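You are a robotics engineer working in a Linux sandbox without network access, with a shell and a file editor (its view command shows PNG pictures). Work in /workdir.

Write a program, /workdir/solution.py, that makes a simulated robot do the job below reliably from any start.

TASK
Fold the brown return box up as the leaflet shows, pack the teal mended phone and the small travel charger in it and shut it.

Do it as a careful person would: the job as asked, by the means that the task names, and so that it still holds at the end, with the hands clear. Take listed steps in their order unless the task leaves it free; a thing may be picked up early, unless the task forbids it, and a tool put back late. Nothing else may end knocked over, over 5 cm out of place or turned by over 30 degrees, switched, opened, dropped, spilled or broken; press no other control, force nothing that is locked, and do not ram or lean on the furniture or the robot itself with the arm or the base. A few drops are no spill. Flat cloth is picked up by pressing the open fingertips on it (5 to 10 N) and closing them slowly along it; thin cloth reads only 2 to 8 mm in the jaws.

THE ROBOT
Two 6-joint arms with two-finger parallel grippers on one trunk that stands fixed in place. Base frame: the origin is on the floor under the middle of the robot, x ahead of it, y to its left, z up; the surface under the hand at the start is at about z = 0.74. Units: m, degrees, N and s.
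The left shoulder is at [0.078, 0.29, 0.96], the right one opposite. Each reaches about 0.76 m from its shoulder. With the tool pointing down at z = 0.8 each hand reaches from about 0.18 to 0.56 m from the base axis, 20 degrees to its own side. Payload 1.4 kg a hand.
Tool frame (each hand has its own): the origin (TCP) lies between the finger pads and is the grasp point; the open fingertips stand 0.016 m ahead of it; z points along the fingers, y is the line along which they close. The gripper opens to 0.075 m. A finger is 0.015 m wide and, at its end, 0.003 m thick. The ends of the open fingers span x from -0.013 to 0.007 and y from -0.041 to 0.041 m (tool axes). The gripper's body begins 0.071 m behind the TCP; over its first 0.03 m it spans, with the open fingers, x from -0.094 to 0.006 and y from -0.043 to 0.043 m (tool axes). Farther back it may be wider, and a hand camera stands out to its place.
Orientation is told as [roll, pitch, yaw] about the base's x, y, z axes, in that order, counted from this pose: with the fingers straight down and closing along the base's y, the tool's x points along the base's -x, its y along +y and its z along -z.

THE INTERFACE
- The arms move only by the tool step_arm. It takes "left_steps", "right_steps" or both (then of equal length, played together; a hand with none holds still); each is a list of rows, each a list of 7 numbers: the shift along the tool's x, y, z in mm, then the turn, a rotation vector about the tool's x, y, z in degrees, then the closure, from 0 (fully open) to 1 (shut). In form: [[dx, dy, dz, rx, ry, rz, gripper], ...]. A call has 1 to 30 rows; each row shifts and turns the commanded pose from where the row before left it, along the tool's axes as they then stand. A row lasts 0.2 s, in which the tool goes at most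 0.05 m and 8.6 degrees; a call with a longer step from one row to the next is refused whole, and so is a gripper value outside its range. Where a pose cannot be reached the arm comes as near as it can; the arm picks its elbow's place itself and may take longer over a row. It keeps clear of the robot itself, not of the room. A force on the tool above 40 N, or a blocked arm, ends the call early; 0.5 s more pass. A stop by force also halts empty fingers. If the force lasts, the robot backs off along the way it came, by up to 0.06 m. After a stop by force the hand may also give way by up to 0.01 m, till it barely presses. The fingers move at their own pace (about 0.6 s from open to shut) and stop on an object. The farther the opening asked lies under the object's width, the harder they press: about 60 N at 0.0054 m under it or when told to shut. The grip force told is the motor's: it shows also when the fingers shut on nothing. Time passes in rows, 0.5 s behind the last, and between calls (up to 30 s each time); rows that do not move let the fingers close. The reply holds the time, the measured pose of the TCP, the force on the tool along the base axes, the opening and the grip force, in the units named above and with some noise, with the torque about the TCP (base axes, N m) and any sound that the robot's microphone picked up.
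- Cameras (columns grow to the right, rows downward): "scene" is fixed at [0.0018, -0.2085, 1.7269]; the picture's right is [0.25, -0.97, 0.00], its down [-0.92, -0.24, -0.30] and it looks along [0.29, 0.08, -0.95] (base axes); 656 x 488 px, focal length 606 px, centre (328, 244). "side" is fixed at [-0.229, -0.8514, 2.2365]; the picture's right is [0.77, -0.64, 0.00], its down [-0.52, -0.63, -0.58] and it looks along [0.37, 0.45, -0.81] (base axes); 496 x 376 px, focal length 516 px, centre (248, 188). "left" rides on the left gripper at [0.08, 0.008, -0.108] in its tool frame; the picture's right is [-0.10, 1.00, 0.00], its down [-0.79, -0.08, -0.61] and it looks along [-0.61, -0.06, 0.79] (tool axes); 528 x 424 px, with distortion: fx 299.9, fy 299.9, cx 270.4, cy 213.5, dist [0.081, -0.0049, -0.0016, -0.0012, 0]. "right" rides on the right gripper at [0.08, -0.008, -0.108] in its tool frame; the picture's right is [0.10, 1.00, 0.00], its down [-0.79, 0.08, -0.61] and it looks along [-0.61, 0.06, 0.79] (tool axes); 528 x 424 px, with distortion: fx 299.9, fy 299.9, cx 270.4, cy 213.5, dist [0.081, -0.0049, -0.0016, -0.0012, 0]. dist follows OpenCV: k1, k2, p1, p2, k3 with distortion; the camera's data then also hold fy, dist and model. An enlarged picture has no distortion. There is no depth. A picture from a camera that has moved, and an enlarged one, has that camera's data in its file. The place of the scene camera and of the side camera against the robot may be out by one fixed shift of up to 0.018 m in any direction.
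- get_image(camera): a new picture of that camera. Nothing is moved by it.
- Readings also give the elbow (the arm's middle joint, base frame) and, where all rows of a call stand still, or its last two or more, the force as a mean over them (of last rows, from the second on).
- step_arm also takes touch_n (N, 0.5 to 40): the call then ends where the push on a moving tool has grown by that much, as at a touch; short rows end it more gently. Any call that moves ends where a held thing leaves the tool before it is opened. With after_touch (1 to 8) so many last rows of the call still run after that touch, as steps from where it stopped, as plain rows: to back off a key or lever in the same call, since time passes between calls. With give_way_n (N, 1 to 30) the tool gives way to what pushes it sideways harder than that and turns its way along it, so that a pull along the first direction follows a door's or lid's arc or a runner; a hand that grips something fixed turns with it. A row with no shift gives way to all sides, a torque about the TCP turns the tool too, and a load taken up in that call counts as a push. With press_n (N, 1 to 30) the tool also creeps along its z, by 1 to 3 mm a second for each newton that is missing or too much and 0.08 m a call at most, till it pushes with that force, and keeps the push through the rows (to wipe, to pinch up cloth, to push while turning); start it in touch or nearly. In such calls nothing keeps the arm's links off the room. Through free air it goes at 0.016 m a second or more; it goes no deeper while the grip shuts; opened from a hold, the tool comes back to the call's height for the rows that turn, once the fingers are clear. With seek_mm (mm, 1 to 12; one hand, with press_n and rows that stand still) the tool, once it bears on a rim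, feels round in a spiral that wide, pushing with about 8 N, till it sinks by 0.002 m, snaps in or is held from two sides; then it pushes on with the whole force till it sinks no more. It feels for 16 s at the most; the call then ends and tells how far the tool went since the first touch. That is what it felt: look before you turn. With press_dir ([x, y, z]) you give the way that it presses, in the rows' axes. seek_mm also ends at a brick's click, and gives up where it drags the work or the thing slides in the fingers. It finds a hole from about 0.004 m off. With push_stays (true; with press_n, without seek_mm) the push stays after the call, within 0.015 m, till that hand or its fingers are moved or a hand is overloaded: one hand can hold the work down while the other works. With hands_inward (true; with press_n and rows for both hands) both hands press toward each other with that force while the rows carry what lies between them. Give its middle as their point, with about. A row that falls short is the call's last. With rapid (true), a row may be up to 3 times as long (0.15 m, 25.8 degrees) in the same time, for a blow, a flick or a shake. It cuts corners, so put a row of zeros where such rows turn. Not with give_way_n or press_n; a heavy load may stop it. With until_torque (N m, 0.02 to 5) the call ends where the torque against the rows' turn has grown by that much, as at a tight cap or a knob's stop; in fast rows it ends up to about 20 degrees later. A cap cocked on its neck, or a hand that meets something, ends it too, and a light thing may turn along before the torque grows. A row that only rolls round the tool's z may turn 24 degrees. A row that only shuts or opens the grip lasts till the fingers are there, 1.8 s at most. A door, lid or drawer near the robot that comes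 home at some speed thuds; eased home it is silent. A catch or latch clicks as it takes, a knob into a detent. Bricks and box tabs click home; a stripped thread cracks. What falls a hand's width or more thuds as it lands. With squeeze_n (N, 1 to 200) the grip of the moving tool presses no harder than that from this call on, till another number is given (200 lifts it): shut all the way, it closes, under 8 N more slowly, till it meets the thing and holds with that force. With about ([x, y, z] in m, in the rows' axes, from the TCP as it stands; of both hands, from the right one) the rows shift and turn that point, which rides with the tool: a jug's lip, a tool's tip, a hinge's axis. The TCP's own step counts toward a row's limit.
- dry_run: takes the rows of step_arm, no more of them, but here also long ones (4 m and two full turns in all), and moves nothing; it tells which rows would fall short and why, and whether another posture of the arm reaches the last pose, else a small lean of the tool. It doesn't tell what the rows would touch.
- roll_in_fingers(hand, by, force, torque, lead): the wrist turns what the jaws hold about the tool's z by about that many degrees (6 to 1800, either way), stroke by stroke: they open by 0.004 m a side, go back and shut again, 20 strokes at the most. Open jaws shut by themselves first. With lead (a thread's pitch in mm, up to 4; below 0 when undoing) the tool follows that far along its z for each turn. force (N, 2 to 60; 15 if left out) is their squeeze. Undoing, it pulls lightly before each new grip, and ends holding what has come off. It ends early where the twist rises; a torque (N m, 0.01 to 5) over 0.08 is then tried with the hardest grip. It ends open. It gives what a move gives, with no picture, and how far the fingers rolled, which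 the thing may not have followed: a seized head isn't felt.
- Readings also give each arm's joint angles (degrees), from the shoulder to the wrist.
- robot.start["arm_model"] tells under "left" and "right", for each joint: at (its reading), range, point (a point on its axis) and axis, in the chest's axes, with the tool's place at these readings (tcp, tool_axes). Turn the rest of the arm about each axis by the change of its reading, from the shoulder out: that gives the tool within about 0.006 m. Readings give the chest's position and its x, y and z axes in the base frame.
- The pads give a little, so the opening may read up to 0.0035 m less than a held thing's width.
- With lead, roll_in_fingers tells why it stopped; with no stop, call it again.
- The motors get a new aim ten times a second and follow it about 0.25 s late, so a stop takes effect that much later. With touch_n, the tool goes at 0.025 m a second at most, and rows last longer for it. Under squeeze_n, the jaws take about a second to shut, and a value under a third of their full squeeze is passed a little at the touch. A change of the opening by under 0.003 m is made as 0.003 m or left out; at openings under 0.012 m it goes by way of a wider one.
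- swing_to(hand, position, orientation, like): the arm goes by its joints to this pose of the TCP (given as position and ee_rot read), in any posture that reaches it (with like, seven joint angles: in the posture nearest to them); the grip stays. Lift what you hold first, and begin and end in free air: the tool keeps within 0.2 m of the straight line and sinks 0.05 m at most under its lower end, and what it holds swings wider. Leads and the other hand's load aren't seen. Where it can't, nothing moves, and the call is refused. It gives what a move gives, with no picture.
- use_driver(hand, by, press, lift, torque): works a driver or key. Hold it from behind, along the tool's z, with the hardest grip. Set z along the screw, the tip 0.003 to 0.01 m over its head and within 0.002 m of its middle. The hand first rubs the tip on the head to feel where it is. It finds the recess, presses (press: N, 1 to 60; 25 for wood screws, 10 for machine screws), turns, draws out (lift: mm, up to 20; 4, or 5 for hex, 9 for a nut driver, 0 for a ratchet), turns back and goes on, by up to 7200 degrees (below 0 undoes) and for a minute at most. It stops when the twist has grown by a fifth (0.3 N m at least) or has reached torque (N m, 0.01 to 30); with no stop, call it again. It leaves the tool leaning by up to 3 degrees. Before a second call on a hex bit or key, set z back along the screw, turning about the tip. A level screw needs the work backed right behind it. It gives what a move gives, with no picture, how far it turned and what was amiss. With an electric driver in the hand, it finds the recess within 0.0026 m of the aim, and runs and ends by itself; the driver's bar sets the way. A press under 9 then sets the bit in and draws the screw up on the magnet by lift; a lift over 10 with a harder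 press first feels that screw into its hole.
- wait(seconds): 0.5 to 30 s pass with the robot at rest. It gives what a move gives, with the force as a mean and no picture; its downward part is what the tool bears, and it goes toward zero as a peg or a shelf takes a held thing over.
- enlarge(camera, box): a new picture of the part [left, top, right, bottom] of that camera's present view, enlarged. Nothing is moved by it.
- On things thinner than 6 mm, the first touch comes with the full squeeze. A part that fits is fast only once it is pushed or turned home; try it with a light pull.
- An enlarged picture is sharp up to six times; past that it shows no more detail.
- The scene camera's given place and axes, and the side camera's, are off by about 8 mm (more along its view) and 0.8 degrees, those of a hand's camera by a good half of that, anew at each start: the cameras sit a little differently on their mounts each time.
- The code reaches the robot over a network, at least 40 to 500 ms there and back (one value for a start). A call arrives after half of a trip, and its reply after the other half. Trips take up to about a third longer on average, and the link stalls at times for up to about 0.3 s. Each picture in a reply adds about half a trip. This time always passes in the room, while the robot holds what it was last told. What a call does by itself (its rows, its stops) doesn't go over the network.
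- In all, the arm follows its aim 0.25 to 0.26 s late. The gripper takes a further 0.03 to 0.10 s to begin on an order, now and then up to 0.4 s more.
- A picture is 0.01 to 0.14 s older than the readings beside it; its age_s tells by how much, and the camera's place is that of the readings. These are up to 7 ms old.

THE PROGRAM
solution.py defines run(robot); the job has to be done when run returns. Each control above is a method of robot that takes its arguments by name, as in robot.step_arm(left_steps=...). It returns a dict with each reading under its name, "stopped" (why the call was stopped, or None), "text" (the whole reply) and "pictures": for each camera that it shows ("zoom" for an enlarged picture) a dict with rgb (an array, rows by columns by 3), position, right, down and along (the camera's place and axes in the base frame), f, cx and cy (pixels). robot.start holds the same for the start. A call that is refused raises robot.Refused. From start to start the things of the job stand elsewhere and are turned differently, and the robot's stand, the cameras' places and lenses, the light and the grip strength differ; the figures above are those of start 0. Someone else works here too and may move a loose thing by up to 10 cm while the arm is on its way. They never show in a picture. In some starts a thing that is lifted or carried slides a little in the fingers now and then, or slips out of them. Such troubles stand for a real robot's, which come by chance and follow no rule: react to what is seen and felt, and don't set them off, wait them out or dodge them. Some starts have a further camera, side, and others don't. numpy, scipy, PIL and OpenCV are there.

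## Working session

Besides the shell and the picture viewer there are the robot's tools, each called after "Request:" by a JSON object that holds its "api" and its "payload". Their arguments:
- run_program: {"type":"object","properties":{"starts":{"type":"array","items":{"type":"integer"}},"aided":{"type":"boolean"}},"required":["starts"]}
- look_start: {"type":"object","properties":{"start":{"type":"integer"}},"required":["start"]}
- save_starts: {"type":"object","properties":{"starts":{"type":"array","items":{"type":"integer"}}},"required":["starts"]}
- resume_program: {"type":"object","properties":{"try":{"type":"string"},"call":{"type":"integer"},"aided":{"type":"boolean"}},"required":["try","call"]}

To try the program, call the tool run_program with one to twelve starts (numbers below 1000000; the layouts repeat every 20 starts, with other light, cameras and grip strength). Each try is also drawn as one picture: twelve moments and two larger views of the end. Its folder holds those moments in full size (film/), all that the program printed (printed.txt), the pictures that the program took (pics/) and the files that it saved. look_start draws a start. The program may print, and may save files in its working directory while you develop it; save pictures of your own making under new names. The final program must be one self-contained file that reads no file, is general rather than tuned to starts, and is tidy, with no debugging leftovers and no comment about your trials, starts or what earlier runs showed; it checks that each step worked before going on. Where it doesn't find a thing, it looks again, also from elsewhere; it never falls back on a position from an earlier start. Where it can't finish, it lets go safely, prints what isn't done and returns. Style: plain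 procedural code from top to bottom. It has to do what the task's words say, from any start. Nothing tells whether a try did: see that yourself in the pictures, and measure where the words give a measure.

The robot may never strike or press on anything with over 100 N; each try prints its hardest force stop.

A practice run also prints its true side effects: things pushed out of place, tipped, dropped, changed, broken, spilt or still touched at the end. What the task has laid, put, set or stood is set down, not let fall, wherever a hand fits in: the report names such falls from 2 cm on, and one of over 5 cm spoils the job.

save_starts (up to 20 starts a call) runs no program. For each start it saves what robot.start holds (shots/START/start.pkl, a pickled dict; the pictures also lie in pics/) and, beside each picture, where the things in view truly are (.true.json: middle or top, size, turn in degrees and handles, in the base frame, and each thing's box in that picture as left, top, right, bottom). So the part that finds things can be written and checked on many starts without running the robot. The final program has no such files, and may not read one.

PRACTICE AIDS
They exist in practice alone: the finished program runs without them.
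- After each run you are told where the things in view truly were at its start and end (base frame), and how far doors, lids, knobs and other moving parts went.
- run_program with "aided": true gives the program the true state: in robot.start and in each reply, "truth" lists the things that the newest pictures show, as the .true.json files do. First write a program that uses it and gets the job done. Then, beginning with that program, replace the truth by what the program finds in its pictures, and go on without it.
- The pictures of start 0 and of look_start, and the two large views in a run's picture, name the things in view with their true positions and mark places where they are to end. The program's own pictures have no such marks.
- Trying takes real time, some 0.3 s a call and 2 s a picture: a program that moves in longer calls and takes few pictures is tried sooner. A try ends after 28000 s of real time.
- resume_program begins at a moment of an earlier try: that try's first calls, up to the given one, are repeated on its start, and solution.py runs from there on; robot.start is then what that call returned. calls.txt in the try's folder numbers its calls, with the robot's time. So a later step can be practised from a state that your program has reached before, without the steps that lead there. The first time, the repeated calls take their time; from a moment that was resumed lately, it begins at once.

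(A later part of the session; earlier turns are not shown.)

```bash
cd /workdir && cat src/a_core.py && cat src/d_move.py
```

```text
import itertools
import re

import cv2
import numpy as np
from scipy.optimize import least_squares
from scipy.spatial.transform import Rotation

HANDS = ("left", "right")
DEG = np.pi / 180
UP = np.array([0.0, 0.0, 1.0])
BOARD_Z = 0.746          # the top of the work board; the calibration ties both arms to this plane
CARD = 0.0028            # thickness of the card

S = {}                   # all that the program has learnt so far


class GiveUp(Exception):
    """One try at a step has failed."""


class Unfinished(Exception):
    """The job cannot be finished."""


# ---------------------------------------------------------------- poses

def rx(a):
    c, s = np.cos(a), np.sin(a)
    return np.array([[1, 0, 0], [0, c, -s], [0, s, c]])


def ry(a):
    c, s = np.cos(a), np.sin(a)
    return np.array([[c, 0, s], [0, 1, 0], [-s, 0, c]])


def rz(a):
    c, s = np.cos(a), np.sin(a)
    return np.array([[c, -s, 0], [s, c, 0], [0, 0, 1]])


def rot(v):
    return cv2.Rodrigues(np.asarray(v, float))[0]


def rotvec(R):
    return Rotation.from_matrix(R).as_rotvec()


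def frame(R=np.eye(3), p=(0, 0, 0)):
    T = np.eye(4)
    T[:3, :3] = R
    T[:3, 3] = p
    return T


def inv(T):
    return frame(T[:3, :3].T, -T[:3, :3].T @ T[:3, 3])


def nudge(x):
    return frame(rot(x[3:]), x[:3])


def carry(T, X):
    return np.asarray(X) @ T[:3, :3].T + T[:3, 3]


def shifted(T, d):
    return frame(T[:3, :3], T[:3, 3] + d)


def unit(v):
    return np.asarray(v, float) / np.linalg.norm(v)


def norm(v):
    return float(np.linalg.norm(v))


def wrap(a):
    return (a + np.pi) % (2 * np.pi) - np.pi


def yaw_of(T):
    return np.arctan2(T[1, 0], T[0, 0])


def between(A, B, t):
    return frame(A[:3, :3] @ rot(t * rotvec(A[:3, :3].T @ B[:3, :3])), A[:3, 3] + t * (B[:3, 3] - A[:3, 3]))


def tool(fingers, camera_side):
    """Tool axes with the fingers along one direction and the hand camera toward another."""
    z = unit(fingers)
    x = unit(np.asarray(camera_side, float) - z * (z @ camera_side))
    return np.stack([x, np.cross(z, x), z], 1)


def toward(heading):
    return np.array([np.cos(heading * DEG), np.sin(heading * DEG), 0.0])


def leaning(heading, tilt, camera_heading):
    """Tool axes of a hand whose top leans toward one heading and whose camera stands toward another (degrees)."""
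    return rot(np.cross(UP, toward(heading)) * tilt * DEG) @ tool(-UP, toward(camera_heading))


# ---------------------------------------------------------------- the arms

ARM_FOOT = {"left": np.array([0.06, 0.3, 0.96]), "right": np.array([0.06, -0.3, 0.96])}
SHOULDER, UPPER_ARM, FOREARM, FOREARM_BEND, WRIST = 0.02, 0.264, 0.2522, 13.76 * DEG, 0.074
TCP = np.array([0.044, 0, 0.1663])                       # from the wrist's middle, tool axes
TIP = frame(p=(0, 0, 0.016))                             # the fingertips, from the TCP
POINT_DOWN = np.diag([-1.0, 1.0, -1.0])
LOWEST = np.array([-120, -30, 22, -86, -84, -115]) * DEG
HIGHEST = np.array([120, 110, 165, 86, 84, 115]) * DEG
STIFFNESS = np.array([80, 80, 80, 10, 10, 10.0])         # N m / rad
FRICTION = np.array([0.31, 0.3, 0.5, 0.51, 0.58, 0.6]) * DEG             # how far a joint trails its aim,
FRICTION_BY_LOAD = np.array([0, 0.083, 0.043, 0.32, 0.75, 0]) * DEG      # and how much farther for each N m of weight
WEIGHTS = np.array([14.7, 9.8, 4.9, 8.8])                # N, at the elbow, the wrist's two joints and the hand
BACKLASH = np.array([0.18, 0.07, 0.05, 0.0, 0.07, 0.1]) * DEG


def links(hand, q):
    """Shoulder, elbow, the wrist's two joints and the TCP's pose at the joint angles q."""
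    A = rz(q[0])
    shoulder = ARM_FOOT[hand] + A[:, 0] * SHOULDER
    elbow = shoulder + A @ ry(q[1])[:, 2] * UPPER_ARM
    pitch = elbow + A @ ry(q[1] + q[2] - FOREARM_BEND)[:, 2] * FOREARM
    B = A @ ry(q[1] + q[2] + q[3])
    wrist = pitch + B[:, 2] * WRIST
    R = B @ rx(q[4]) @ rz(q[5])
    return shoulder, elbow, pitch, wrist, frame(R, wrist + R @ TCP)


def forward(hand, q):
    return links(hand, q)[4]


def inverse(hand, T):
    W = T[:3, 3] - T[:3, :3] @ TCP - ARM_FOOT[hand]
    turn = np.arctan2(W[1], W[0])
    W, R = rz(-turn) @ W, rz(-turn) @ T[:3, :3]
    pitch = np.arctan2(R[0, 2], R[2, 2]) % (2 * np.pi)
    M = ry(-pitch) @ R
    x, z = W[0] - SHOULDER - WRIST * np.sin(pitch), W[2] - WRIST * np.cos(pitch)
    bend = np.arccos(np.clip((x * x + z * z - UPPER_ARM ** 2 - FOREARM ** 2) / (2 * UPPER_ARM * FOREARM), -1, 1))
    lift = np.arctan2(x, z) - np.arctan2(FOREARM * np.sin(bend), UPPER_ARM + FOREARM * np.cos(bend))
    bend += FOREARM_BEND
    return np.array([turn, lift, bend, pitch - lift - bend, np.arctan2(-M[1, 2], M[2, 2]), np.arctan2(-M[0, 1], M[0, 0])])


def foot_error(hand, fix):
    foot = frame(p=ARM_FOOT[hand])
    return foot @ nudge(fix[6:12]) @ inv(foot)


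def true_tip(hand, q, side=0.0, fix=None):
    """Where the fingertips truly are at these motor angles; side tells where each joint sits in its play."""
    fix = S[hand]["fix"] if fix is None else fix
    return foot_error(hand, fix) @ forward(hand, q + fix[:6] - BACKLASH * side) @ TIP


def joints_for(hand, T):
    fix = S[hand]["fix"]
    return inverse(hand, inv(foot_error(hand, fix)) @ T @ inv(TIP)) - fix[:6]


def slack(hand, T):
    """How far, in degrees, the nearest joint stays from its end at this pose."""
    q = joints_for(hand, T)
    return min((q - LOWEST).min(), (HIGHEST - q).min()) / DEG


def play_side(hand):
    return np.tanh((S[hand]["aim"] - S[hand]["q"]) / (0.2 * DEG))


def tip(hand):
    return true_tip(hand, S[hand]["q"], play_side(hand))


def give(hand, q, force, point=None):
    """How far the soft joints give when the hand pushes with this force at this point (the fingertips if None)."""
    T = true_tip(hand, q)
    own = np.zeros(3) if point is None else carry(inv(T), point)
    return np.array([carry(true_tip(hand, q + e * 1e-5), own) - carry(T, own) for e in np.eye(6)]) @ force / 1e-5 / STIFFNESS


def friction(hand, q):
    def energy(q):
        _, elbow, pitch, wrist, T = links(hand, q)
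        return WEIGHTS @ (elbow[2], pitch[2], wrist[2], carry(T, (-0.04, 0, -0.1))[2])

    return FRICTION + FRICTION_BY_LOAD * np.abs(np.array([energy(q + e * 1e-4) for e in np.eye(6)]) - energy(q)) / 1e-4


def read_pose(reply, hand):
    R = Rotation.from_euler("xyz", reply[hand + "_ee_rot"], degrees=True).as_matrix() @ POINT_DOWN
    return frame(R, reply[hand + "_position"])


def note(reply):
    S["reply"] = reply
    S["clicks"] = S.get("clicks", 0) + "".join(re.findall(r"heard:.*", reply["text"])).count("click")
    for hand in HANDS:
        S[hand]["q"] = inverse(hand, read_pose(reply, hand))
        S[hand]["width"] = reply[hand + "_width"]


def swing(hand, T):
    """A free move to an absolute pose, after which the arm's aim is known exactly."""
    q = joints_for(hand, T)
    pose = forward(hand, q)
    angles = Rotation.from_matrix(pose[:3, :3] @ POINT_DOWN).as_euler("xyz", degrees=True)
    note(S["robot"].swing_to(hand=hand, position=pose[:3, 3].tolist(), orientation=angles.tolist()))
    S[hand].update(aim=q, goal=T, astray=False, load=np.zeros(6))


def rows_between(hand, a, b, parts, grip):
    poses = [forward(hand, q) for q in np.linspace(a, b, parts + 1)]
    steps = [inv(A) @ B for A, B in zip(poses, poses[1:])]
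    return [[*(D[:3, 3] * 1000).tolist(), *(rotvec(D[:3, :3]) / DEG).tolist(), float(grip)] for D in steps]


def short_rows(text):
    """The numbers of the rows that a reply names as out of reach."""
    return [int(n) for rows in re.findall(r"(?:fall short|as far as the arm can): row ([\d, ]+)", text) for n in rows.split(",")]


def send(aims, grips=None, **options):
    """Play lists of joint aims, one row each, or more where a row would be too long."""
    count = max(len(a) for a in aims.values())
    done = 0
    while done < count:
        rows, owner = {hand: [] for hand in aims}, []
        for i in range(done, count):
            ends = {hand: a[min(i, len(a) - 1)] for hand, a in aims.items()}
            steps = [inv(forward(hand, S[hand]["aim"])) @ forward(hand, q) for hand, q in ends.items()]
            parts = int(max(max(norm(D[:3, 3]) / 0.045, norm(rotvec(D[:3, :3])) / (7.8 * DEG)) for D in steps)) + 1
            if owner and len(owner) + parts > 30:
                break
            for hand, q in ends.items():
                if grips and hand in grips:
                    S[hand]["grip"] = grips[hand][min(i, len(grips[hand]) - 1)]
                rows[hand] += rows_between(hand, S[hand]["aim"], q, parts, S[hand]["grip"])
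                S[hand]["aim"] = q
            owner += [i] * parts
        reply = S["robot"].step_arm(**{hand + "_steps": r for hand, r in rows.items()}, **options)
        note(reply)
        done = owner[-1] + 1
        if reply["stopped"]:
            print("STOP", reply["stopped"][:70], reply["left_wrist_force"], reply["right_wrist_force"])
            others = {hand: [S[hand]["aim"]] * 3 for hand in HANDS if hand not in aims and S[hand]["load"].any()}
            for hand in HANDS:
                S[hand].update(aim=S[hand]["q"], astray=True)
            if "left the tool" not in reply["stopped"]:
                for hand in HANDS:
                    S[hand]["load"] = np.zeros(6)
                raise GiveUp(reply["stopped"])
            if others:
                send(others)
            done = owner[min(int(re.search(r"row (\d+)", reply["stopped"])[1]), len(owner)) - 1]
        elif short_rows(reply["text"]):
            print("SHORT", [l[:5] + l[58:] for l in reply["text"].splitlines() if "reach" in l])
            for hand in aims:
                S[hand].update(aim=S[hand]["q"] + S[hand]["load"], astray=True)
            if max(map(float, re.findall(r"short by ([\d.]+) m", reply["text"])), default=1) > 0.012:
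                raise GiveUp("a hand could not get to its place")


def aims_along(hand, poses, pushes=None):
    """Joint aims that lead the soft, rubbing joints through these poses; pushes lists (force, point) pairs for each."""
    arm = S[hand]
    side = np.clip((arm["aim"] - arm["q"] - arm["load"]) / friction(hand, arm["q"]), -1, 1)
    last, aims = arm["q"], []
    for i, T in enumerate(poses):
        q = joints_for(hand, T)
        arm["load"] = sum((give(hand, q, *p) for p in (pushes[i] if pushes else ())), np.zeros(6))
        side = np.clip(side + (q - last) / (0.12 * DEG), -1, 1)
        aims.append(np.clip(q + (friction(hand, q) + BACKLASH) * side + arm["load"], LOWEST - DEG, HIGHEST + DEG))
        last = q
    arm["goal"] = poses[-1]
    return aims


def line(A, B, pace=0.02):
    turn = norm(rotvec(A[:3, :3].T @ B[:3, :3]))
    n = int(max(norm(B[:3, 3] - A[:3, 3]) / pace, turn / (7 * DEG))) + 1
    return [between(A, B, (i + 1) / n) for i in range(n)]


def route(hand, stations, pace=0.02):
    poses, last = [], tip(hand)
    for T in stations:
        poses += line(last, T, pace)
        last = T
    return poses


def follow(hand, poses, pushes=None, grip=None, rest=0, **options):
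    aims = aims_along(hand, poses, pushes)
    send({hand: aims + aims[-1:] * rest}, None if grip is None else {hand: np.atleast_1d(grip)}, **options)


def track(hand, poses, pushes, piece=3, most=7.0, grips=None, behind=1.0):
    """Follow a path against a load: after every few rows, what the joints lag behind is added to their aims.
    Where the fingertips are farther behind than is allowed, the path waits for them."""
    arm = S[hand]
    aims, extra = aims_along(hand, poses, pushes), np.zeros(6)
    limit = np.abs([give(hand, arm["q"], most * e) for e in np.eye(3)]).max(0) + 0.5 * DEG
    for i in range(0, len(poses), piece):
        part = aims[i:i + piece]
        T = poses[i + len(part) - 1]
        for gain in (0.7, 1, 1, 1, 1):
            send({hand: [a + extra for a in part]}, None if grips is None else {hand: grips[i:i + piece][-len(part):]})
            extra = np.clip(extra + gain * (joints_for(hand, T) + BACKLASH * play_side(hand) - arm["q"]), -limit, limit)
            if S.get("trace"): trace(hand, T)
            if norm(tip(hand)[:3, 3] - T[:3, 3]) < behind:
                break
            part = part[-1:]
    arm["load"] = arm["load"] + extra


def ease_off(hand, poses):
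    """Follow these poses while the push that the hand has built up fades away."""
    load = S[hand]["load"]
    aims = aims_along(hand, poses)
    send({hand: [a + load * share for a, share in zip(aims, np.linspace(1, 0, len(aims) + 1)[1:])]})


def settle(hand, T=None, within=0.0012, tries=3):
    """Correct the aim until the fingertips rest at T."""
    arm = S[hand]
    T = arm["goal"] = arm["goal"] if T is None else T
    for _ in range(tries):
        if norm(tip(hand)[:3, 3] - T[:3, 3]) < within:
            return True
        if norm(tip(hand)[:3, 3] - T[:3, 3]) > 0.014:
            raise GiveUp(f"something is in the way of the {hand} hand")
        error = joints_for(hand, T) + BACKLASH * play_side(hand) - arm["q"]
        lead = (arm["aim"] - arm["q"] - arm["load"]) * np.sign(error)
        lead = np.sign(error) * np.maximum(lead, 0.75 * friction(hand, arm["q"]))
        off = np.abs(error) > np.array([0.06, 0.07, 0.08, 0.15, 0.15, 0.5]) * DEG
        rest = 0.5 * (arm["aim"] - arm["q"] - arm["load"])
        send({hand: [arm["q"] + arm["load"] + np.where(off, lead + error, rest)]})
    return norm(tip(hand)[:3, 3] - T[:3, 3]) < within


def go(hand, *stations, pace=0.03, grip=None, within=None):
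    follow(hand, route(hand, stations, pace), grip=grip, rest=3 if within else 0)
    if within:
        settle(hand, within=within)


def push(hand, force, rows=3):
    """Push with the fingertips from where they are."""
    arm = S[hand]
    load = give(hand, arm["q"], force)
    aim = arm["q"] + load + friction(hand, arm["q"]) * np.clip(load / (0.5 * DEG), -1, 1)
    arm["load"] = load
    send({hand: list(np.linspace(arm["aim"], aim, rows + 1)[1:])})


def closure(width):
    return float(np.clip(1 - width / 0.075, 0, 1))


def set_grip(hand, closure, rows=3, **options):
    send({hand: [S[hand]["aim"]] * rows}, {hand: [closure]}, **options)


def begin(robot):
    S.clear()
    S["robot"] = robot
    for hand in HANDS:
        S[hand] = dict(fix=FIX_GUESS.copy(), grip=0.0, load=np.zeros(6), astray=True, views=[], apexes=[])
    note(robot.start)
    for hand in HANDS:
        S[hand]["aim"] = S[hand]["q"]
        S[hand]["mount"] = inv(read_pose(robot.start, hand) @ TIP) @ camera_frame(robot.start["pictures"][hand])


# ---------------------------------------------------------------- ways of touching

def finger_corners(depth):
    """Corners of the shut fingers, from their end back to this depth (m)."""
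    return np.vstack([corners((-6 - 0.9 * d, 6), (-2.3 - 0.18 * d, 2.3 + 0.18 * d), (-d,)) for d in (0, depth * 1000)])


def touching(R, point, way, depth=0.0):
    """The pose in which the shut fingers, coming along this way, just reach the plane through the point."""
    return frame(R, point - way * ((finger_corners(depth) @ R.T @ way).max() - 0.0007))


def drawn_back(T, distance):
    return T @ frame(p=(0, 0, -distance))


def least_slack(hand, poses):
    return min(slack(hand, T) for T in poses)


def is_clear(hand, poses):
    """Whether the arm can take these poses without meeting the robot's body or the other arm."""
    keys = [poses[i] for i in np.unique(np.linspace(0, len(poses) - 1, 14).astype(int))]
    way = list(np.linspace(S[hand]["aim"], joints_for(hand, above(keys[0], 0.16)), 7)) + [joints_for(hand, T) for T in keys]
    rows = [rows_between(hand, a, b, 1, S[hand]["grip"])[0] for a, b in zip(way, way[1:])]
    return max(short_rows(S["robot"].dry_run(**{hand + "_steps": rows})["text"]), default=0) <= 6


def best_of(hand, plans, enough=6):
    """The first of these lists of poses that keeps the joints well off their ends, else the one that comes nearest."""
    rated = sorted(((min(least_slack(hand, poses), enough), poses) for poses in plans), key=lambda pair: -pair[0])
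    for margin, poses in rated:
        if margin > -1 and is_clear(hand, poses):
            return poses
        print("   not clear", hand, round(margin))
    raise GiveUp(f"the {hand} hand cannot reach its work")


def travel(hand, *stations, grip=None):
    """Go through free air; the wrist turns joint by joint, so that it stays within its range."""
    poses, last = [], tip(hand)
    for T in stations:
        a, b = joints_for(hand, last), joints_for(hand, T)
        n = int(max(np.abs(b - a).max() / (7 * DEG), norm(T[:3, 3] - last[:3, 3]) / 0.035)) + 1
        for t in np.arange(1, n + 1) / n:
            P = true_tip(hand, a + t * (b - a))
            poses.append(shifted(P, UP * max(0, last[2, 3] + t * (T[2, 3] - last[2, 3]) - P[2, 3])))
        last = T
    follow(hand, poses, grip=grip)


def above(T, height):
    return shifted(T, UP * max(0, BOARD_Z + height - T[2, 3]))


def come_to(hand, T, grip, height=0.09, within=0.0015):
    """Rise, cross over and come down on T."""
    go(hand, above(tip(hand), height))
    travel(hand, above(T, height), grip=grip)
    go(hand, T, pace=0.02, within=within)


def withdraw(hand, grip=None):
    go(hand, above(tip(hand), 0.16))
    travel(hand, park(hand), grip=grip)
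    if S[hand]["astray"]:
        swing(hand, park(hand))


def pin(hand, point, leans, force=18):
    """Hold the card down at this point with the shut fingers."""
    poses = best_of(hand, ([shifted(touching(R, point, -UP), UP * z) for z in (0.008, 0, 0.07)] for R in leans))
    come_to(hand, poses[0], 1.0, 0.07, 0.002)
    forces = np.r_[0, 0, 0, np.linspace(2, force, 6)]
    way = [between(poses[0], poses[1], min(1, (i + 1) / 3)) for i in range(len(forces))]
    follow(hand, way, [[(-UP * f, None)] for f in forces], rest=2)


def unpin(hand):
    T = tip(hand)
    ease_off(hand, [shifted(T, UP * z) for z in (0.001, 0.001, 0.002, 0.003)])
    go(hand, shifted(T, UP * 0.02), pace=0.01)


def arc(H, R, angles, radii, along=0.0, depth=0.0):
    """Poses of the shut fingers against a panel's outer face as it turns about the crease H, and the face's normals."""
    poses, normals = [], []
    for angle, radius in zip(angles, np.broadcast_to(radii, len(angles))):
        P = H @ frame(ry(-angle * DEG))
        poses.append(touching(R, carry(P, (radius, along, -CARD / 2)), P[:3, 2], depth))
        normals.append(P[:3, 2])
    return poses, normals


def leans_of(hand, way, tilts):
    """Tool axes that lean toward this heading with the fingers closing that way, or turned a little from it."""
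    return [leaning(way + off, tilt, way + off + (90 if hand == "left" else -90))
            for tilt in tilts for off in (0, -15, 15, -28)]


def clear_hands():
    """Take the load off both hands, let go of the box and park them."""
    for hand in HANDS:
        if S[hand]["astray"] or norm(tip(hand)[:3, 3] - park(hand)[:3, 3]) > 0.03:
            for step in (lambda: ease_off(hand, [tip(hand)] * 2),
                         lambda: set_grip(hand, closure(S[hand]["width"] + 0.014 * (S[hand]["width"] > 0.001)), squeeze_n=200),
                         lambda: go(hand, drawn_back(tip(hand), 0.04), pace=0.01),
                         lambda: go(hand, above(tip(hand), 0.12), pace=0.015),
                         lambda: withdraw(hand)):
                try:
                    step()
                except GiveUp:
                    continue


def expect(angles, *groups):
    """Note the angles that a step should leave behind, and which creases have to be searched for afterwards."""
    S["angles"].update(angles)
    S["touched"] += groups or [(name,) for name in angles]


def look_at_box(states, margin):
    X = np.vstack([slab_corners(panel_moves(state)).reshape(-1, 3) for state in states])
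    return read_card(look_closely(np.vstack([X + d for d in corners((-margin, margin), (-margin, margin), (0,))])))


def look_from_above(state, hand):
    middle = slab_corners(panel_moves(state)).mean((0, 1))
    way = heading(middle - ARM_FOOT[hand])
    views = [viewpoint(hand, middle, leaning(way + 180, tilt, way + 180), 0.34) for tilt in (0, 10, 20, 30, 40)]
    T = max(views, key=lambda T: min(slack(hand, T), 8))
    travel(hand, T, grip=0.0)
    follow(hand, [T] * 2)
    picture = read_card(look(hand))
    withdraw(hand)
    return picture


def observe(before):
    """Find the box as the last step should have left it, or as it was before; look farther and from elsewhere if need be."""
    guesses, helpers = [box_state(), before], []
    for margin, hand in ((25, None), (150, None), (25, "left"), (150, None), (25, "right")):
        picture = look_at_box(guesses, margin)
        if hand and (helpers or outline_match(picture, guesses[0])[0] < 0.9 or outline_match(picture, guesses[0])[1] < 0.7):
            helpers = [look_from_above(guesses[0], hand)]
        turns = range(-24, 25, 3) if margin < 100 else range(-180, 180, 5)
        pictures = [picture] + helpers * (margin < 100)
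        states = [fit_state(pictures, shift_roughly(picture, guess, turns), S["touched"]) for guess in guesses]
        state = max(states, key=lambda state: agreement(pictures, state) + 40 * (state is states[0]))
        match, seen = outline_match(picture, state)
        report(pictures, state, match, seen)
        if margin < 100 and match > 0.9 and (seen > 0.7 or helpers):
            S["box"] = lying(state["x"] / 1000, state["y"] / 1000, state["yaw"] * DEG)
            S["angles"], S["touched"] = {name: state[name] for name in CREASES}, []
            return
        guesses = [{**guess, "x": state["x"], "y": state["y"], "yaw": state["yaw"]} for guess in [state] + guesses[:1]]
        if margin > 100:
            S["touched"] += [(name,) for name in CREASES if name not in S["caught"] and (name,) not in S["touched"]]
    raise Unfinished("the box is not to be made out")


def until(what, done, step, tries=3):
    """Do a step and look at the outcome, again where it has not worked."""
    for _ in range(tries):
        if done():
            return
        S["before"] = box_state()
        try:
            step()
        except GiveUp as trouble:
            print(f"Could not {what} this time: {trouble}")
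            clear_hands()
        S["what"] = what
        observe(S["before"])
        S["before"] = box_state()
    if not done():
        raise Unfinished(f"could not {what}")
```

```bash
cd /workdir && cat src/f_fold.py
```

```text
# ---------------------------------------------------------------- the steps of the leaflet

def slide_path(start, end, about):
    """Box poses from one to the other, turning about a point of the box."""
    turn = wrap(yaw_of(end) - yaw_of(start))
    a, b = carry(start, about), carry(end, about)
    n = int(max(abs(turn) / (4 * DEG), norm(b - a) / 0.008)) + 1
    return [frame(rz(yaw_of(start) + t * turn), a + t * (b - a)) @ frame(p=-np.asarray(about)) for t in np.linspace(0, 1, n + 1)]


def side_at_edge():
    return "left" if S["box"][1, 0] < 0 else "right"


def side_station(inside):
    """Where the blank lies along the board's left edge with one side jutting over it."""
    return station(-90, 0.38, inside) if S["edge"][:3, 0] @ S["box"][:3, 1] > 0 else station(90, 0.42, inside)


def drag_by_slot(goal):
    """Slide one fingertip over the card till it drops into a slot, and draw the flat blank along by it."""
    width = 0.05
    sweep = [(-0.051, 0.006), (-0.051, 0.003)] + [(v, 0.001) for v in (-0.051, -0.051)] + [(v, 0) for v in np.linspace(-0.052, -0.064, 9)]
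    way = slide_path(S["box"] @ frame(p=(0, -0.006, 0)), goal, (0, 0.04, 0))

    def plan(slot, camera, roll):
        R = tool((0, np.sin(roll), -np.cos(roll)), (camera, 0, 0))
        hold = frame(R, np.sign(roll) * np.array([0, np.cos(roll), np.sin(roll)]) * (width / 2 + 0.0012))
        return [S["box"] @ frame(p=(slot, v, z)) @ hold for v, z in sweep] + [B @ frame(p=(slot, -0.0556, -0.002)) @ hold for B in way]

    poses = best_of("left", (plan(slot, camera, roll * DEG) for roll in (8, -8, 15, -15, 22, -22) for slot in (0.045, -0.045) for camera in (1, -1)))
    come_to("left", poses[0], closure(width), within=0.001)
    pushes = [[(in_section(force), None)] for force in [(0, 0), (0, -1), (0, -2)] + [(-1.5, -2.5)] * 9]
    track("left", poses[1:len(sweep)], pushes, most=3)
    peek("slot", "left")
    S["box"] = goal
    follow("left", poses[len(sweep):], [[(-UP * 3.5, None)]] * len(way), rest=2)
    unpin("left")
    withdraw("left")


def fold_up(hand, name, R, along=0.0):
    """From under its edge, turn a side up and well past upright, since it springs back."""
    angles = np.r_[np.arange(10, 147, 4), 146]
    H = crease(name)
    poses, normals = arc(H, R, angles, 0.0305, along)
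    pushes = [[(n * 5 - H[:3, 0] * np.interp(a, (20, 50), (1.5, 0)), None)] for a, n in zip(angles, normals)]
    expect({name: 70})
    track(hand, poses, pushes)
    peek(name + " peak", hand)
    ease_off(hand, poses[-5:15:-1])
    go(hand, drawn_back(tip(hand), 0.05), pace=0.008)
    peek("done", hand)


def raise_first_side():
    name = side_at_edge() + " side"
    H = crease(name)
    out = heading(H[:3, 0])
    pin("right", carry(H, (-0.07, 0, CARD / 2)), leans_of("right", out + 180, (40, 48, 55)))
    R = leaning(out, 50, out + 90)
    table = [touching(R, carry(H, (r, 0, -CARD / 2 - 0.006)), -UP) for r in (0.054, 0.048, 0.042, 0.037, 0.033, 0.031)]
    come_to("left", shifted(table[0], UP * 0.004), 1.0)
    follow("left", [shifted(table[0], UP * 0.001)] + table, [[(-UP * 0.5 - H[:3, 0] * f, None)] for f in (0, 0, 0.5, 1, 1, 2, 2)], rest=1)
    peek("under", "left")
    fold_up("left", name, R)
    unpin("right")
    for hand in HANDS:
        withdraw(hand)


def wall_holds():
    """Ways to hold the walls that stand by their faces, in the box's axes."""
    for side, s in SIDES.items():
        name = side + " side"
        if S["angles"][name] > 45:
            point = carry(placed(name, np.eye(4)), (s * 0.1035, -0.005, 0))
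            for lean in {max(S["angles"][name], 72), max(S["angles"][name], 84)}:
                down = -(flat_crease(name) @ frame(ry(-lean * DEG)))[:3, 0]
                for camera, aside in ((1, 0), (-1, 0), (-1, 18), (1, 18))[:3 if S["angles"]["back"] > 20 else 4]:
                    yield frame(rx(-camera * aside * DEG) @ tool(down, (0, camera, 0)), point)
    if S["angles"]["inner"] > 75:
        for way in (0, 180):
            for aside in (0, 15, 30):
                yield frame(leaning(way, aside, way), (0, -0.0581, 0.02))


def slide_box(goal, width=0.032):
    """Take the box by a standing wall and slide it toward the goal, as far as one hold allows."""
    way = slide_path(S["box"], goal, (0, 0, 0))
    options = []
    for hand in HANDS:
        for hold in wall_holds():
            poses = [drawn_back(way[0] @ hold, 0.035)] + [B @ hold for B in way]
            slacks = np.minimum.accumulate([slack(hand, T) for T in poses])
            count = (slacks > 5).sum()
            if count > 2:
                options.append((count, min(slacks[count - 1], 25), hand, poses[:count]))
    for _, _, hand, poses in sorted(options, key=lambda o: o[:2], reverse=True):
        if is_clear(hand, poses):
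            break
    else:
        raise GiveUp("no hand can take hold of the box")
    come_to(hand, poses[0], closure(width), 0.15)
    go(hand, poses[1], pace=0.012, within=0.0015)
    set_grip(hand, 1.0, rows=5, squeeze_n=25)
    S["box"] = way[len(poses) - 2]
    follow(hand, [shifted(T, UP * 0.007) for T in poses[1:]] + line(shifted(poses[-1], UP * 0.007), poses[-1], 0.003), rest=2)
    set_grip(hand, closure(width - 0.005), rows=3, squeeze_n=200)
    go(hand, drawn_back(tip(hand), 0.04), pace=0.012)
    withdraw(hand)


def is_at(goal, within, turn):
    off = inv(goal) @ S["box"]
    return norm(off[:2, 3]) < within and abs(yaw_of(off)) < turn * DEG


def bring_box(goal, within=0.008, turn=4):
    until("move the box", lambda: is_at(goal, within, turn), lambda: slide_box(goal), 5)


def station(yaw, x, inside):
    """A pose of the box by the board's left edge: its turn from the edge, its x, and how far in its middle lies."""
    return shifted(S["edge"] @ frame(rz(yaw * DEG), (x - 0.4, -inside, 0)), UP * CARD / 2)


def tip_up(point, R):
    """Press what juts over the board's edge down to the table, so that the blank's other end rises."""
    T = touching(R, point, -UP)
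    come_to("left", shifted(T, UP * 0.005), 1.0)
    follow("left", [shifted(T, -UP * z) for z in (-0.002, 0, 0.002, 0.004, 0.006, 0.007)], [[(-UP * f, None)] for f in (0, 0, 1, 2, 3, 4)], rest=2)


def slip_under(name, R, radius):
    """With the panel's edge held up, bring the right hand's fingertips under it and set them on the board."""
    H = crease(name)
    way = [touching(R, carry(H, (r, 0, -CARD / 2 + z)), -UP) for r, z in ((radius + 0.03, 0.004), (radius, 0.003), (radius, -0.001))]
    come_to("right", way[0], 1.0)
    go("right", way[1], pace=0.006)
    follow("right", [way[2]] * 2, [[(-UP * f, None)] for f in (2, 4)], rest=1)


def raise_second_side():
    first = side_at_edge() + " side"
    name = "left side" if first == "right side" else "right side"
    H = crease(name)
    out = heading(H[:3, 0])
    tip_up(carry(crease(first), (-0.009, 0, CARD / 2)), leaning(out + 180, 5, out - 90))
    peek("tipped", "left")
    R = leaning(out, 50, out - 90)
    slip_under(name, R, 0.031)
    peek("under", "right")
    unpin("left")
    pin("left", carry(H, (-0.075, 0, CARD / 2)), leans_of("left", out + 180, (25, 35)))
    peek("pinned", "left", "right")
    fold_up("right", name, R)
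    unpin("left")
    for hand in HANDS:
        withdraw(hand)


def fold_ear(side, end):
    """Sweep an ear round into the box with one finger, and pinch it against its side with the other, since it springs back."""
    name, wall = f"{side} {end} ear", side + " side"
    angles = np.r_[np.arange(min(S["angles"][name], 50) - 16, 166, 6), 168, 168, 168]
    widths = np.interp(angles, (0, 70, 105, 150, 168), (0.014, 0.05, 0.05, 0.028, 0.0105))
    out, rear = crease(wall)[:3, 0], heading(S["box"][:3, 1])
    hinges = [crease(name, angles={wall: np.interp(a, (0, 40), (S["angles"][wall], 80))}) for a in angles]
    normals = [(H @ frame(ry(-a * DEG)))[:3, 2] for H, a in zip(hinges, angles)]

    def plan(lean, turn):
        poses = []
        for H, angle, width in zip(hinges, angles, widths):
            R = rot(np.cross(UP, out) * np.interp(angle, (30, 100), (lean, min(lean, 8))) * DEG)
            R = R @ leaning(rear, 32 if end == "back" else 20, rear + turn)
            radius = np.interp(angle, (40, 100), (0.037, 0.033))
            (T,), _ = arc(H, R, [angle], radius, -np.sign(H[2, 1]) * 0.002, np.interp(angle, (120, 168), (0.012, 0)))
            poses.append(shifted(T, R[:, 1] * np.sign(R[:, 1] @ out) * (width / 2 + 0.0012)))
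        return [shifted(poses[0], normals[0] * (-0.014, -0.014, 0))] + poses

    start, *poses = best_of("left", (plan(lean, turn) for lean in (18, 10, 2, -6) for turn in (0, 15)))
    come_to("left", start, closure(widths[0]), 0.075, 0.003)
    pushes = [[(n * np.interp(a, (-5, 15, 130, 165), (0, 2, 2, 0)), None)] for a, n in zip(angles, normals)]
    expect({name: 90}, (name,), (wall,))
    track("left", poses, pushes, most=3, grips=[closure(w) for w in widths], behind=0.01)
    peek(name + " peak", "left")
    follow("left", poses[-4:-18:-1], grip=[closure(w) for w in widths[-4:-18:-1]])
    go("left", above(tip("left"), 0.06), pace=0.01)


def open_ears(least=82):
    return [(side, end) for end in ("back", "front") for side in SIDES if S["angles"][f"{side} {end} ear"] < least]


def fold_ears():
    ears = open_ears()
    for end, v in (("back", -30), ("front", -125)):
        sides = [side for side in SIDES if (side, end) in ears]
        if sides:
            pin("right", spot(0, v, 1.4), leans_of("right", heading(-S["box"][:3, 1]), (48, 55)), 20)
            for side in sides:
                fold_ear(side, end)
            unpin("right")
    for hand in HANDS:
        withdraw(hand)


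def side_hold(name, angle, lean=35, along=0.027):
    """The left hand's pose when it holds a side at this angle, leaning toward the lid."""
    P = crease(name) @ frame(ry(-angle * DEG))
    back = S["box"][:3, 1]
    fingers = -P[:3, 0] * np.cos(lean * DEG) - back * np.sin(lean * DEG)
    return frame(tool(fingers, back), P[:3, 3] + P[:3, 0] * 0.019 + back * along)


def hold_upright(name, leans):
    """Take a side between the left hand's fingers and hold it upright."""
    angles = np.linspace(max(S["angles"][name], 74), 91, 5)
    poses = best_of("left", ([drawn_back(side_hold(name, angles[0], lean), 0.04)] + [side_hold(name, a, lean) for a in angles] for lean in leans))
    come_to("left", poses[0], closure(0.03))
    go("left", poses[1], pace=0.012, within=0.0015)
    set_grip("left", 1.0, rows=5, squeeze_n=40)
    follow("left", poses[2:], rest=2)
    settle("left")
    S["held"] = poses[-1]


def let_go():
    """Take the load off the left hand, open it and draw it back."""
    ease_off("left", [tip("left")] * 3)
    set_grip("left", closure(0.026))
    go("left", drawn_back(tip("left"), 0.045), pace=0.012)


def on_inner_wall(front, top, inner, radius):
    """A point (v, z in mm) of the inner wall at these crease angles, and the normal of the wall's inner face."""
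    angles = np.cumsum([front, top, inner]) * DEG
    point = np.array([-61.6, 0]) + np.array([39.1, 7, radius]) @ np.c_[-np.cos(angles), np.sin(angles)]
    return point, np.array([np.sin(angles[2]), np.cos(angles[2])])


def at_front(point, lean, offset=0.0, along=-30):
    """The right hand's pose, leaning outward, with the spot between its fingertips offset (mm) from this point."""
    out = heading(-S["box"][:3, 1])
    R = rot(np.cross(UP, toward(out)) * lean * DEG) @ leaning(out - 90, S["aside"], out - 90)
    across = S["box"][:3, :3] @ (0, np.cos(lean * DEG), np.sin(lean * DEG))
    return frame(R, spot(along, *point) + across * offset / 1000)


def in_section(vector):
    return S["box"][:3, :3] @ (0, *vector)


def lift_by_side(pitch):
    """With the left hand on a side, tilt the box so that its front (pitch below 0) or its lid comes off the board."""
    pivot = frame(S["box"][:3, :3], spot(0, -150 * np.sign(pitch)))
    go("left", pivot @ frame(rx(pitch * DEG)) @ inv(pivot) @ S["held"], pace=0.005, within=0.002)


def bear_down(force=12):
    way = line(tip("left"), S["held"], 0.005)
    follow("left", way + way[-1:] * 4, [[(-UP * f, None)] for f in np.r_[np.zeros(len(way)), np.arange(1, 5) * force / 4]], rest=1)


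def astride(keys, counts):
    """The right hand's way with its inner fingertip on the inner wall and the other outside the front wall. Each key holds
    the three crease angles, the tip's radius (mm), the hand's lean and opening (mm), and its push inward and upward."""
    rows = np.vstack([keys[:1]] + [np.linspace(a, b, n + 1)[1:] for a, b, n in zip(keys, keys[1:], counts)])
    poses = []
    for *state, radius, lean, width, _, _ in rows:
        point, normal = on_inner_wall(*state, radius)
        poses.append(at_front(point - normal * 2.2, lean, -width / 2 - 1))
    return poses, [[(in_section(row[6:]), None)] for row in rows], [closure(row[5] / 1000) for row in rows]


def raise_front():
    """Push the front wall up against the held side's edge, and bend its top in over the ears."""
    S["aside"] = 15
    while S["aside"] < 30 and slack("right", at_front((-53, 20), 0)) < 18:
        S["aside"] += 7.5
    lift_by_side(-5)
    low = 2 + 5 * np.sin(S["aside"] * DEG)
    come_to("right", at_front((-170, low + 2), 52), 1.0)
    go("right", at_front((-130, low), 52), pace=0.006)
    peek("under", "right")
    bear_down()
    poses, pushes, grips = astride([(8, 0, 0, 22, 52, 0, 1, 2), (48, 0, 0, 19, 50, 0, 2.5, 2), (80, 3, 3, 18, 42, 44, 3, 0.5),
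                                    (91, 10, 8, 17, 36, 44, 5, -1), (91, 58, 10, 18, 14, 44, 3, -8)], (9, 8, 3, 9))
    track("right", poses, pushes, grips=grips, most=4)


def roll_front():
    """Press the wall's top down over the ears, and squeeze the inner wall against the outer one."""
    poses, pushes, grips = astride([(91, 58, 10, 18, 14, 44, 3, -8), (91, 80, 14, 20, 10, 44, 1, -9)], (6,))
    track("right", poses[1:], pushes[1:], grips=grips[1:], most=3)
    ease_off("left", [tip("left")] * 2)
    go("left", shifted(tip("left"), -S["box"][:3, 0] * 0.012), pace=0.01)
    go("left", drawn_back(tip("left"), 0.06))
    peek("capped", "right")
    way = line(tip("right"), at_front((-58.1, 12), 0), 0.003)
    track("right", way, [[(-UP * 4, None)]] * len(way), most=4)
    peek("sloped", "right")
    ease_off("right", [tip("right")] * 2)
    for force in (14, 40):
        set_grip("right", 1.0, rows=8, squeeze_n=force)
        if S["right"]["width"] < 0.0105:
            break
    else:
        raise GiveUp("the inner wall does not go down")
    if force > 14:
        set_grip("right", closure(0.013), rows=4, squeeze_n=14)
        set_grip("right", 1.0, rows=6, squeeze_n=14)
    peek("squeezed", "right")


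def press_tabs_home():
    """While the right hand keeps the double wall shut, the left presses on its top till the tabs click into the slots."""
    held = tip("right")
    along = unit(np.cross(held[:3, 1], UP))
    along *= np.sign(along @ S["box"][:3, 0])
    middle = held[:3, 3] + along * ((S["box"][:3, 3] - held[:3, 3]) @ along)
    inward = np.cross(UP, along)
    for off in (0.0, -0.0025, 0.0025):
        ridge = np.r_[(middle + along * 0.052 + inward * off)[:2], BOARD_Z + 0.0415]
        T = touching(leaning(heading(along) + 75, 45, heading(along) + 180), ridge, -UP)
        go("left", above(shifted(tip("left"), inward * 0.03), 0.09))
        travel("left", above(shifted(T, inward * 0.05), 0.09), grip=1.0)
        go("left", shifted(T, UP * 0.008), pace=0.015, within=0.0015)
        follow("left", line(tip("left"), T, 0.003) + [T] * 3, [[(-UP * f, None)] for f in np.linspace(0, 8, len(line(tip("left"), T, 0.003)) + 3)], rest=1)
        for hand, force in (("left", 16), ("left", 24), ("right", 7), ("left", 29), ("right", 13), ("left", 33), ("right", 18)):
            if tip("left")[2, 3] < T[2, 3] - 0.013:
                break
            follow(hand, [T if hand == "left" else held] * 2, [[(-UP * force, None)]] * 2, rest=1)
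            peek(f"press {hand} {force}", "left", "right")
        ease_off("right", [held] * 2)
        unpin("left")
        if S["clicks"] >= 2:
            return


def push_side(name, along=0.044):
    """Push a side upright from outside with the left hand's shut fingers."""
    H = crease(name)
    back = heading(S["box"][:3, 1])
    sense = np.sign(H[:3, 1] @ S["box"][:3, 1])
    angles = np.r_[np.arange(50, 93, 6), 92, 92]
    poses = best_of("left", (arc(H, leaning(back, lean, camera), angles, 0.029, sense * along, 0.012)[0]
                             for lean in (44, 36) for camera in (back, back + 20, back + 45)))
    aside = S["box"][:3, 1] * 0.03
    go("left", above(shifted(tip("left"), aside), 0.075))
    travel("left", above(shifted(poses[0], aside), 0.075), grip=1.0)
    go("left", above(poses[0], 0.05), poses[0], pace=0.02, within=0.003)
    follow("left", poses, [[(-H[:3, 0] * np.interp(a, (65, 80, 92), (0, 4, 3)), None)] for a in angles], rest=2)


def fold_front():
    S["clicks"] = 0
    expect({}, ("front", "top", "inner"), *((f"{side} {part}",) for side in SIDES for part in ("side", "front ear")))
    hold_upright("right side", (35, 30))
    raise_front()
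    let_go()
    push_side("left side")
    ckpt("pushed")
    roll_front()
    ckpt("squeezed")
    press_tabs_home()
    locked = {"front": 90, "top": 89, "inner": 91, "left side": 89, "right side": 89, "left front ear": 90, "right front ear": 90}
    S["angles"].update(locked)
    if S["clicks"]:
        S["caught"], S["touched"] = set(locked), []
    withdraw("left")
    release_front()
```

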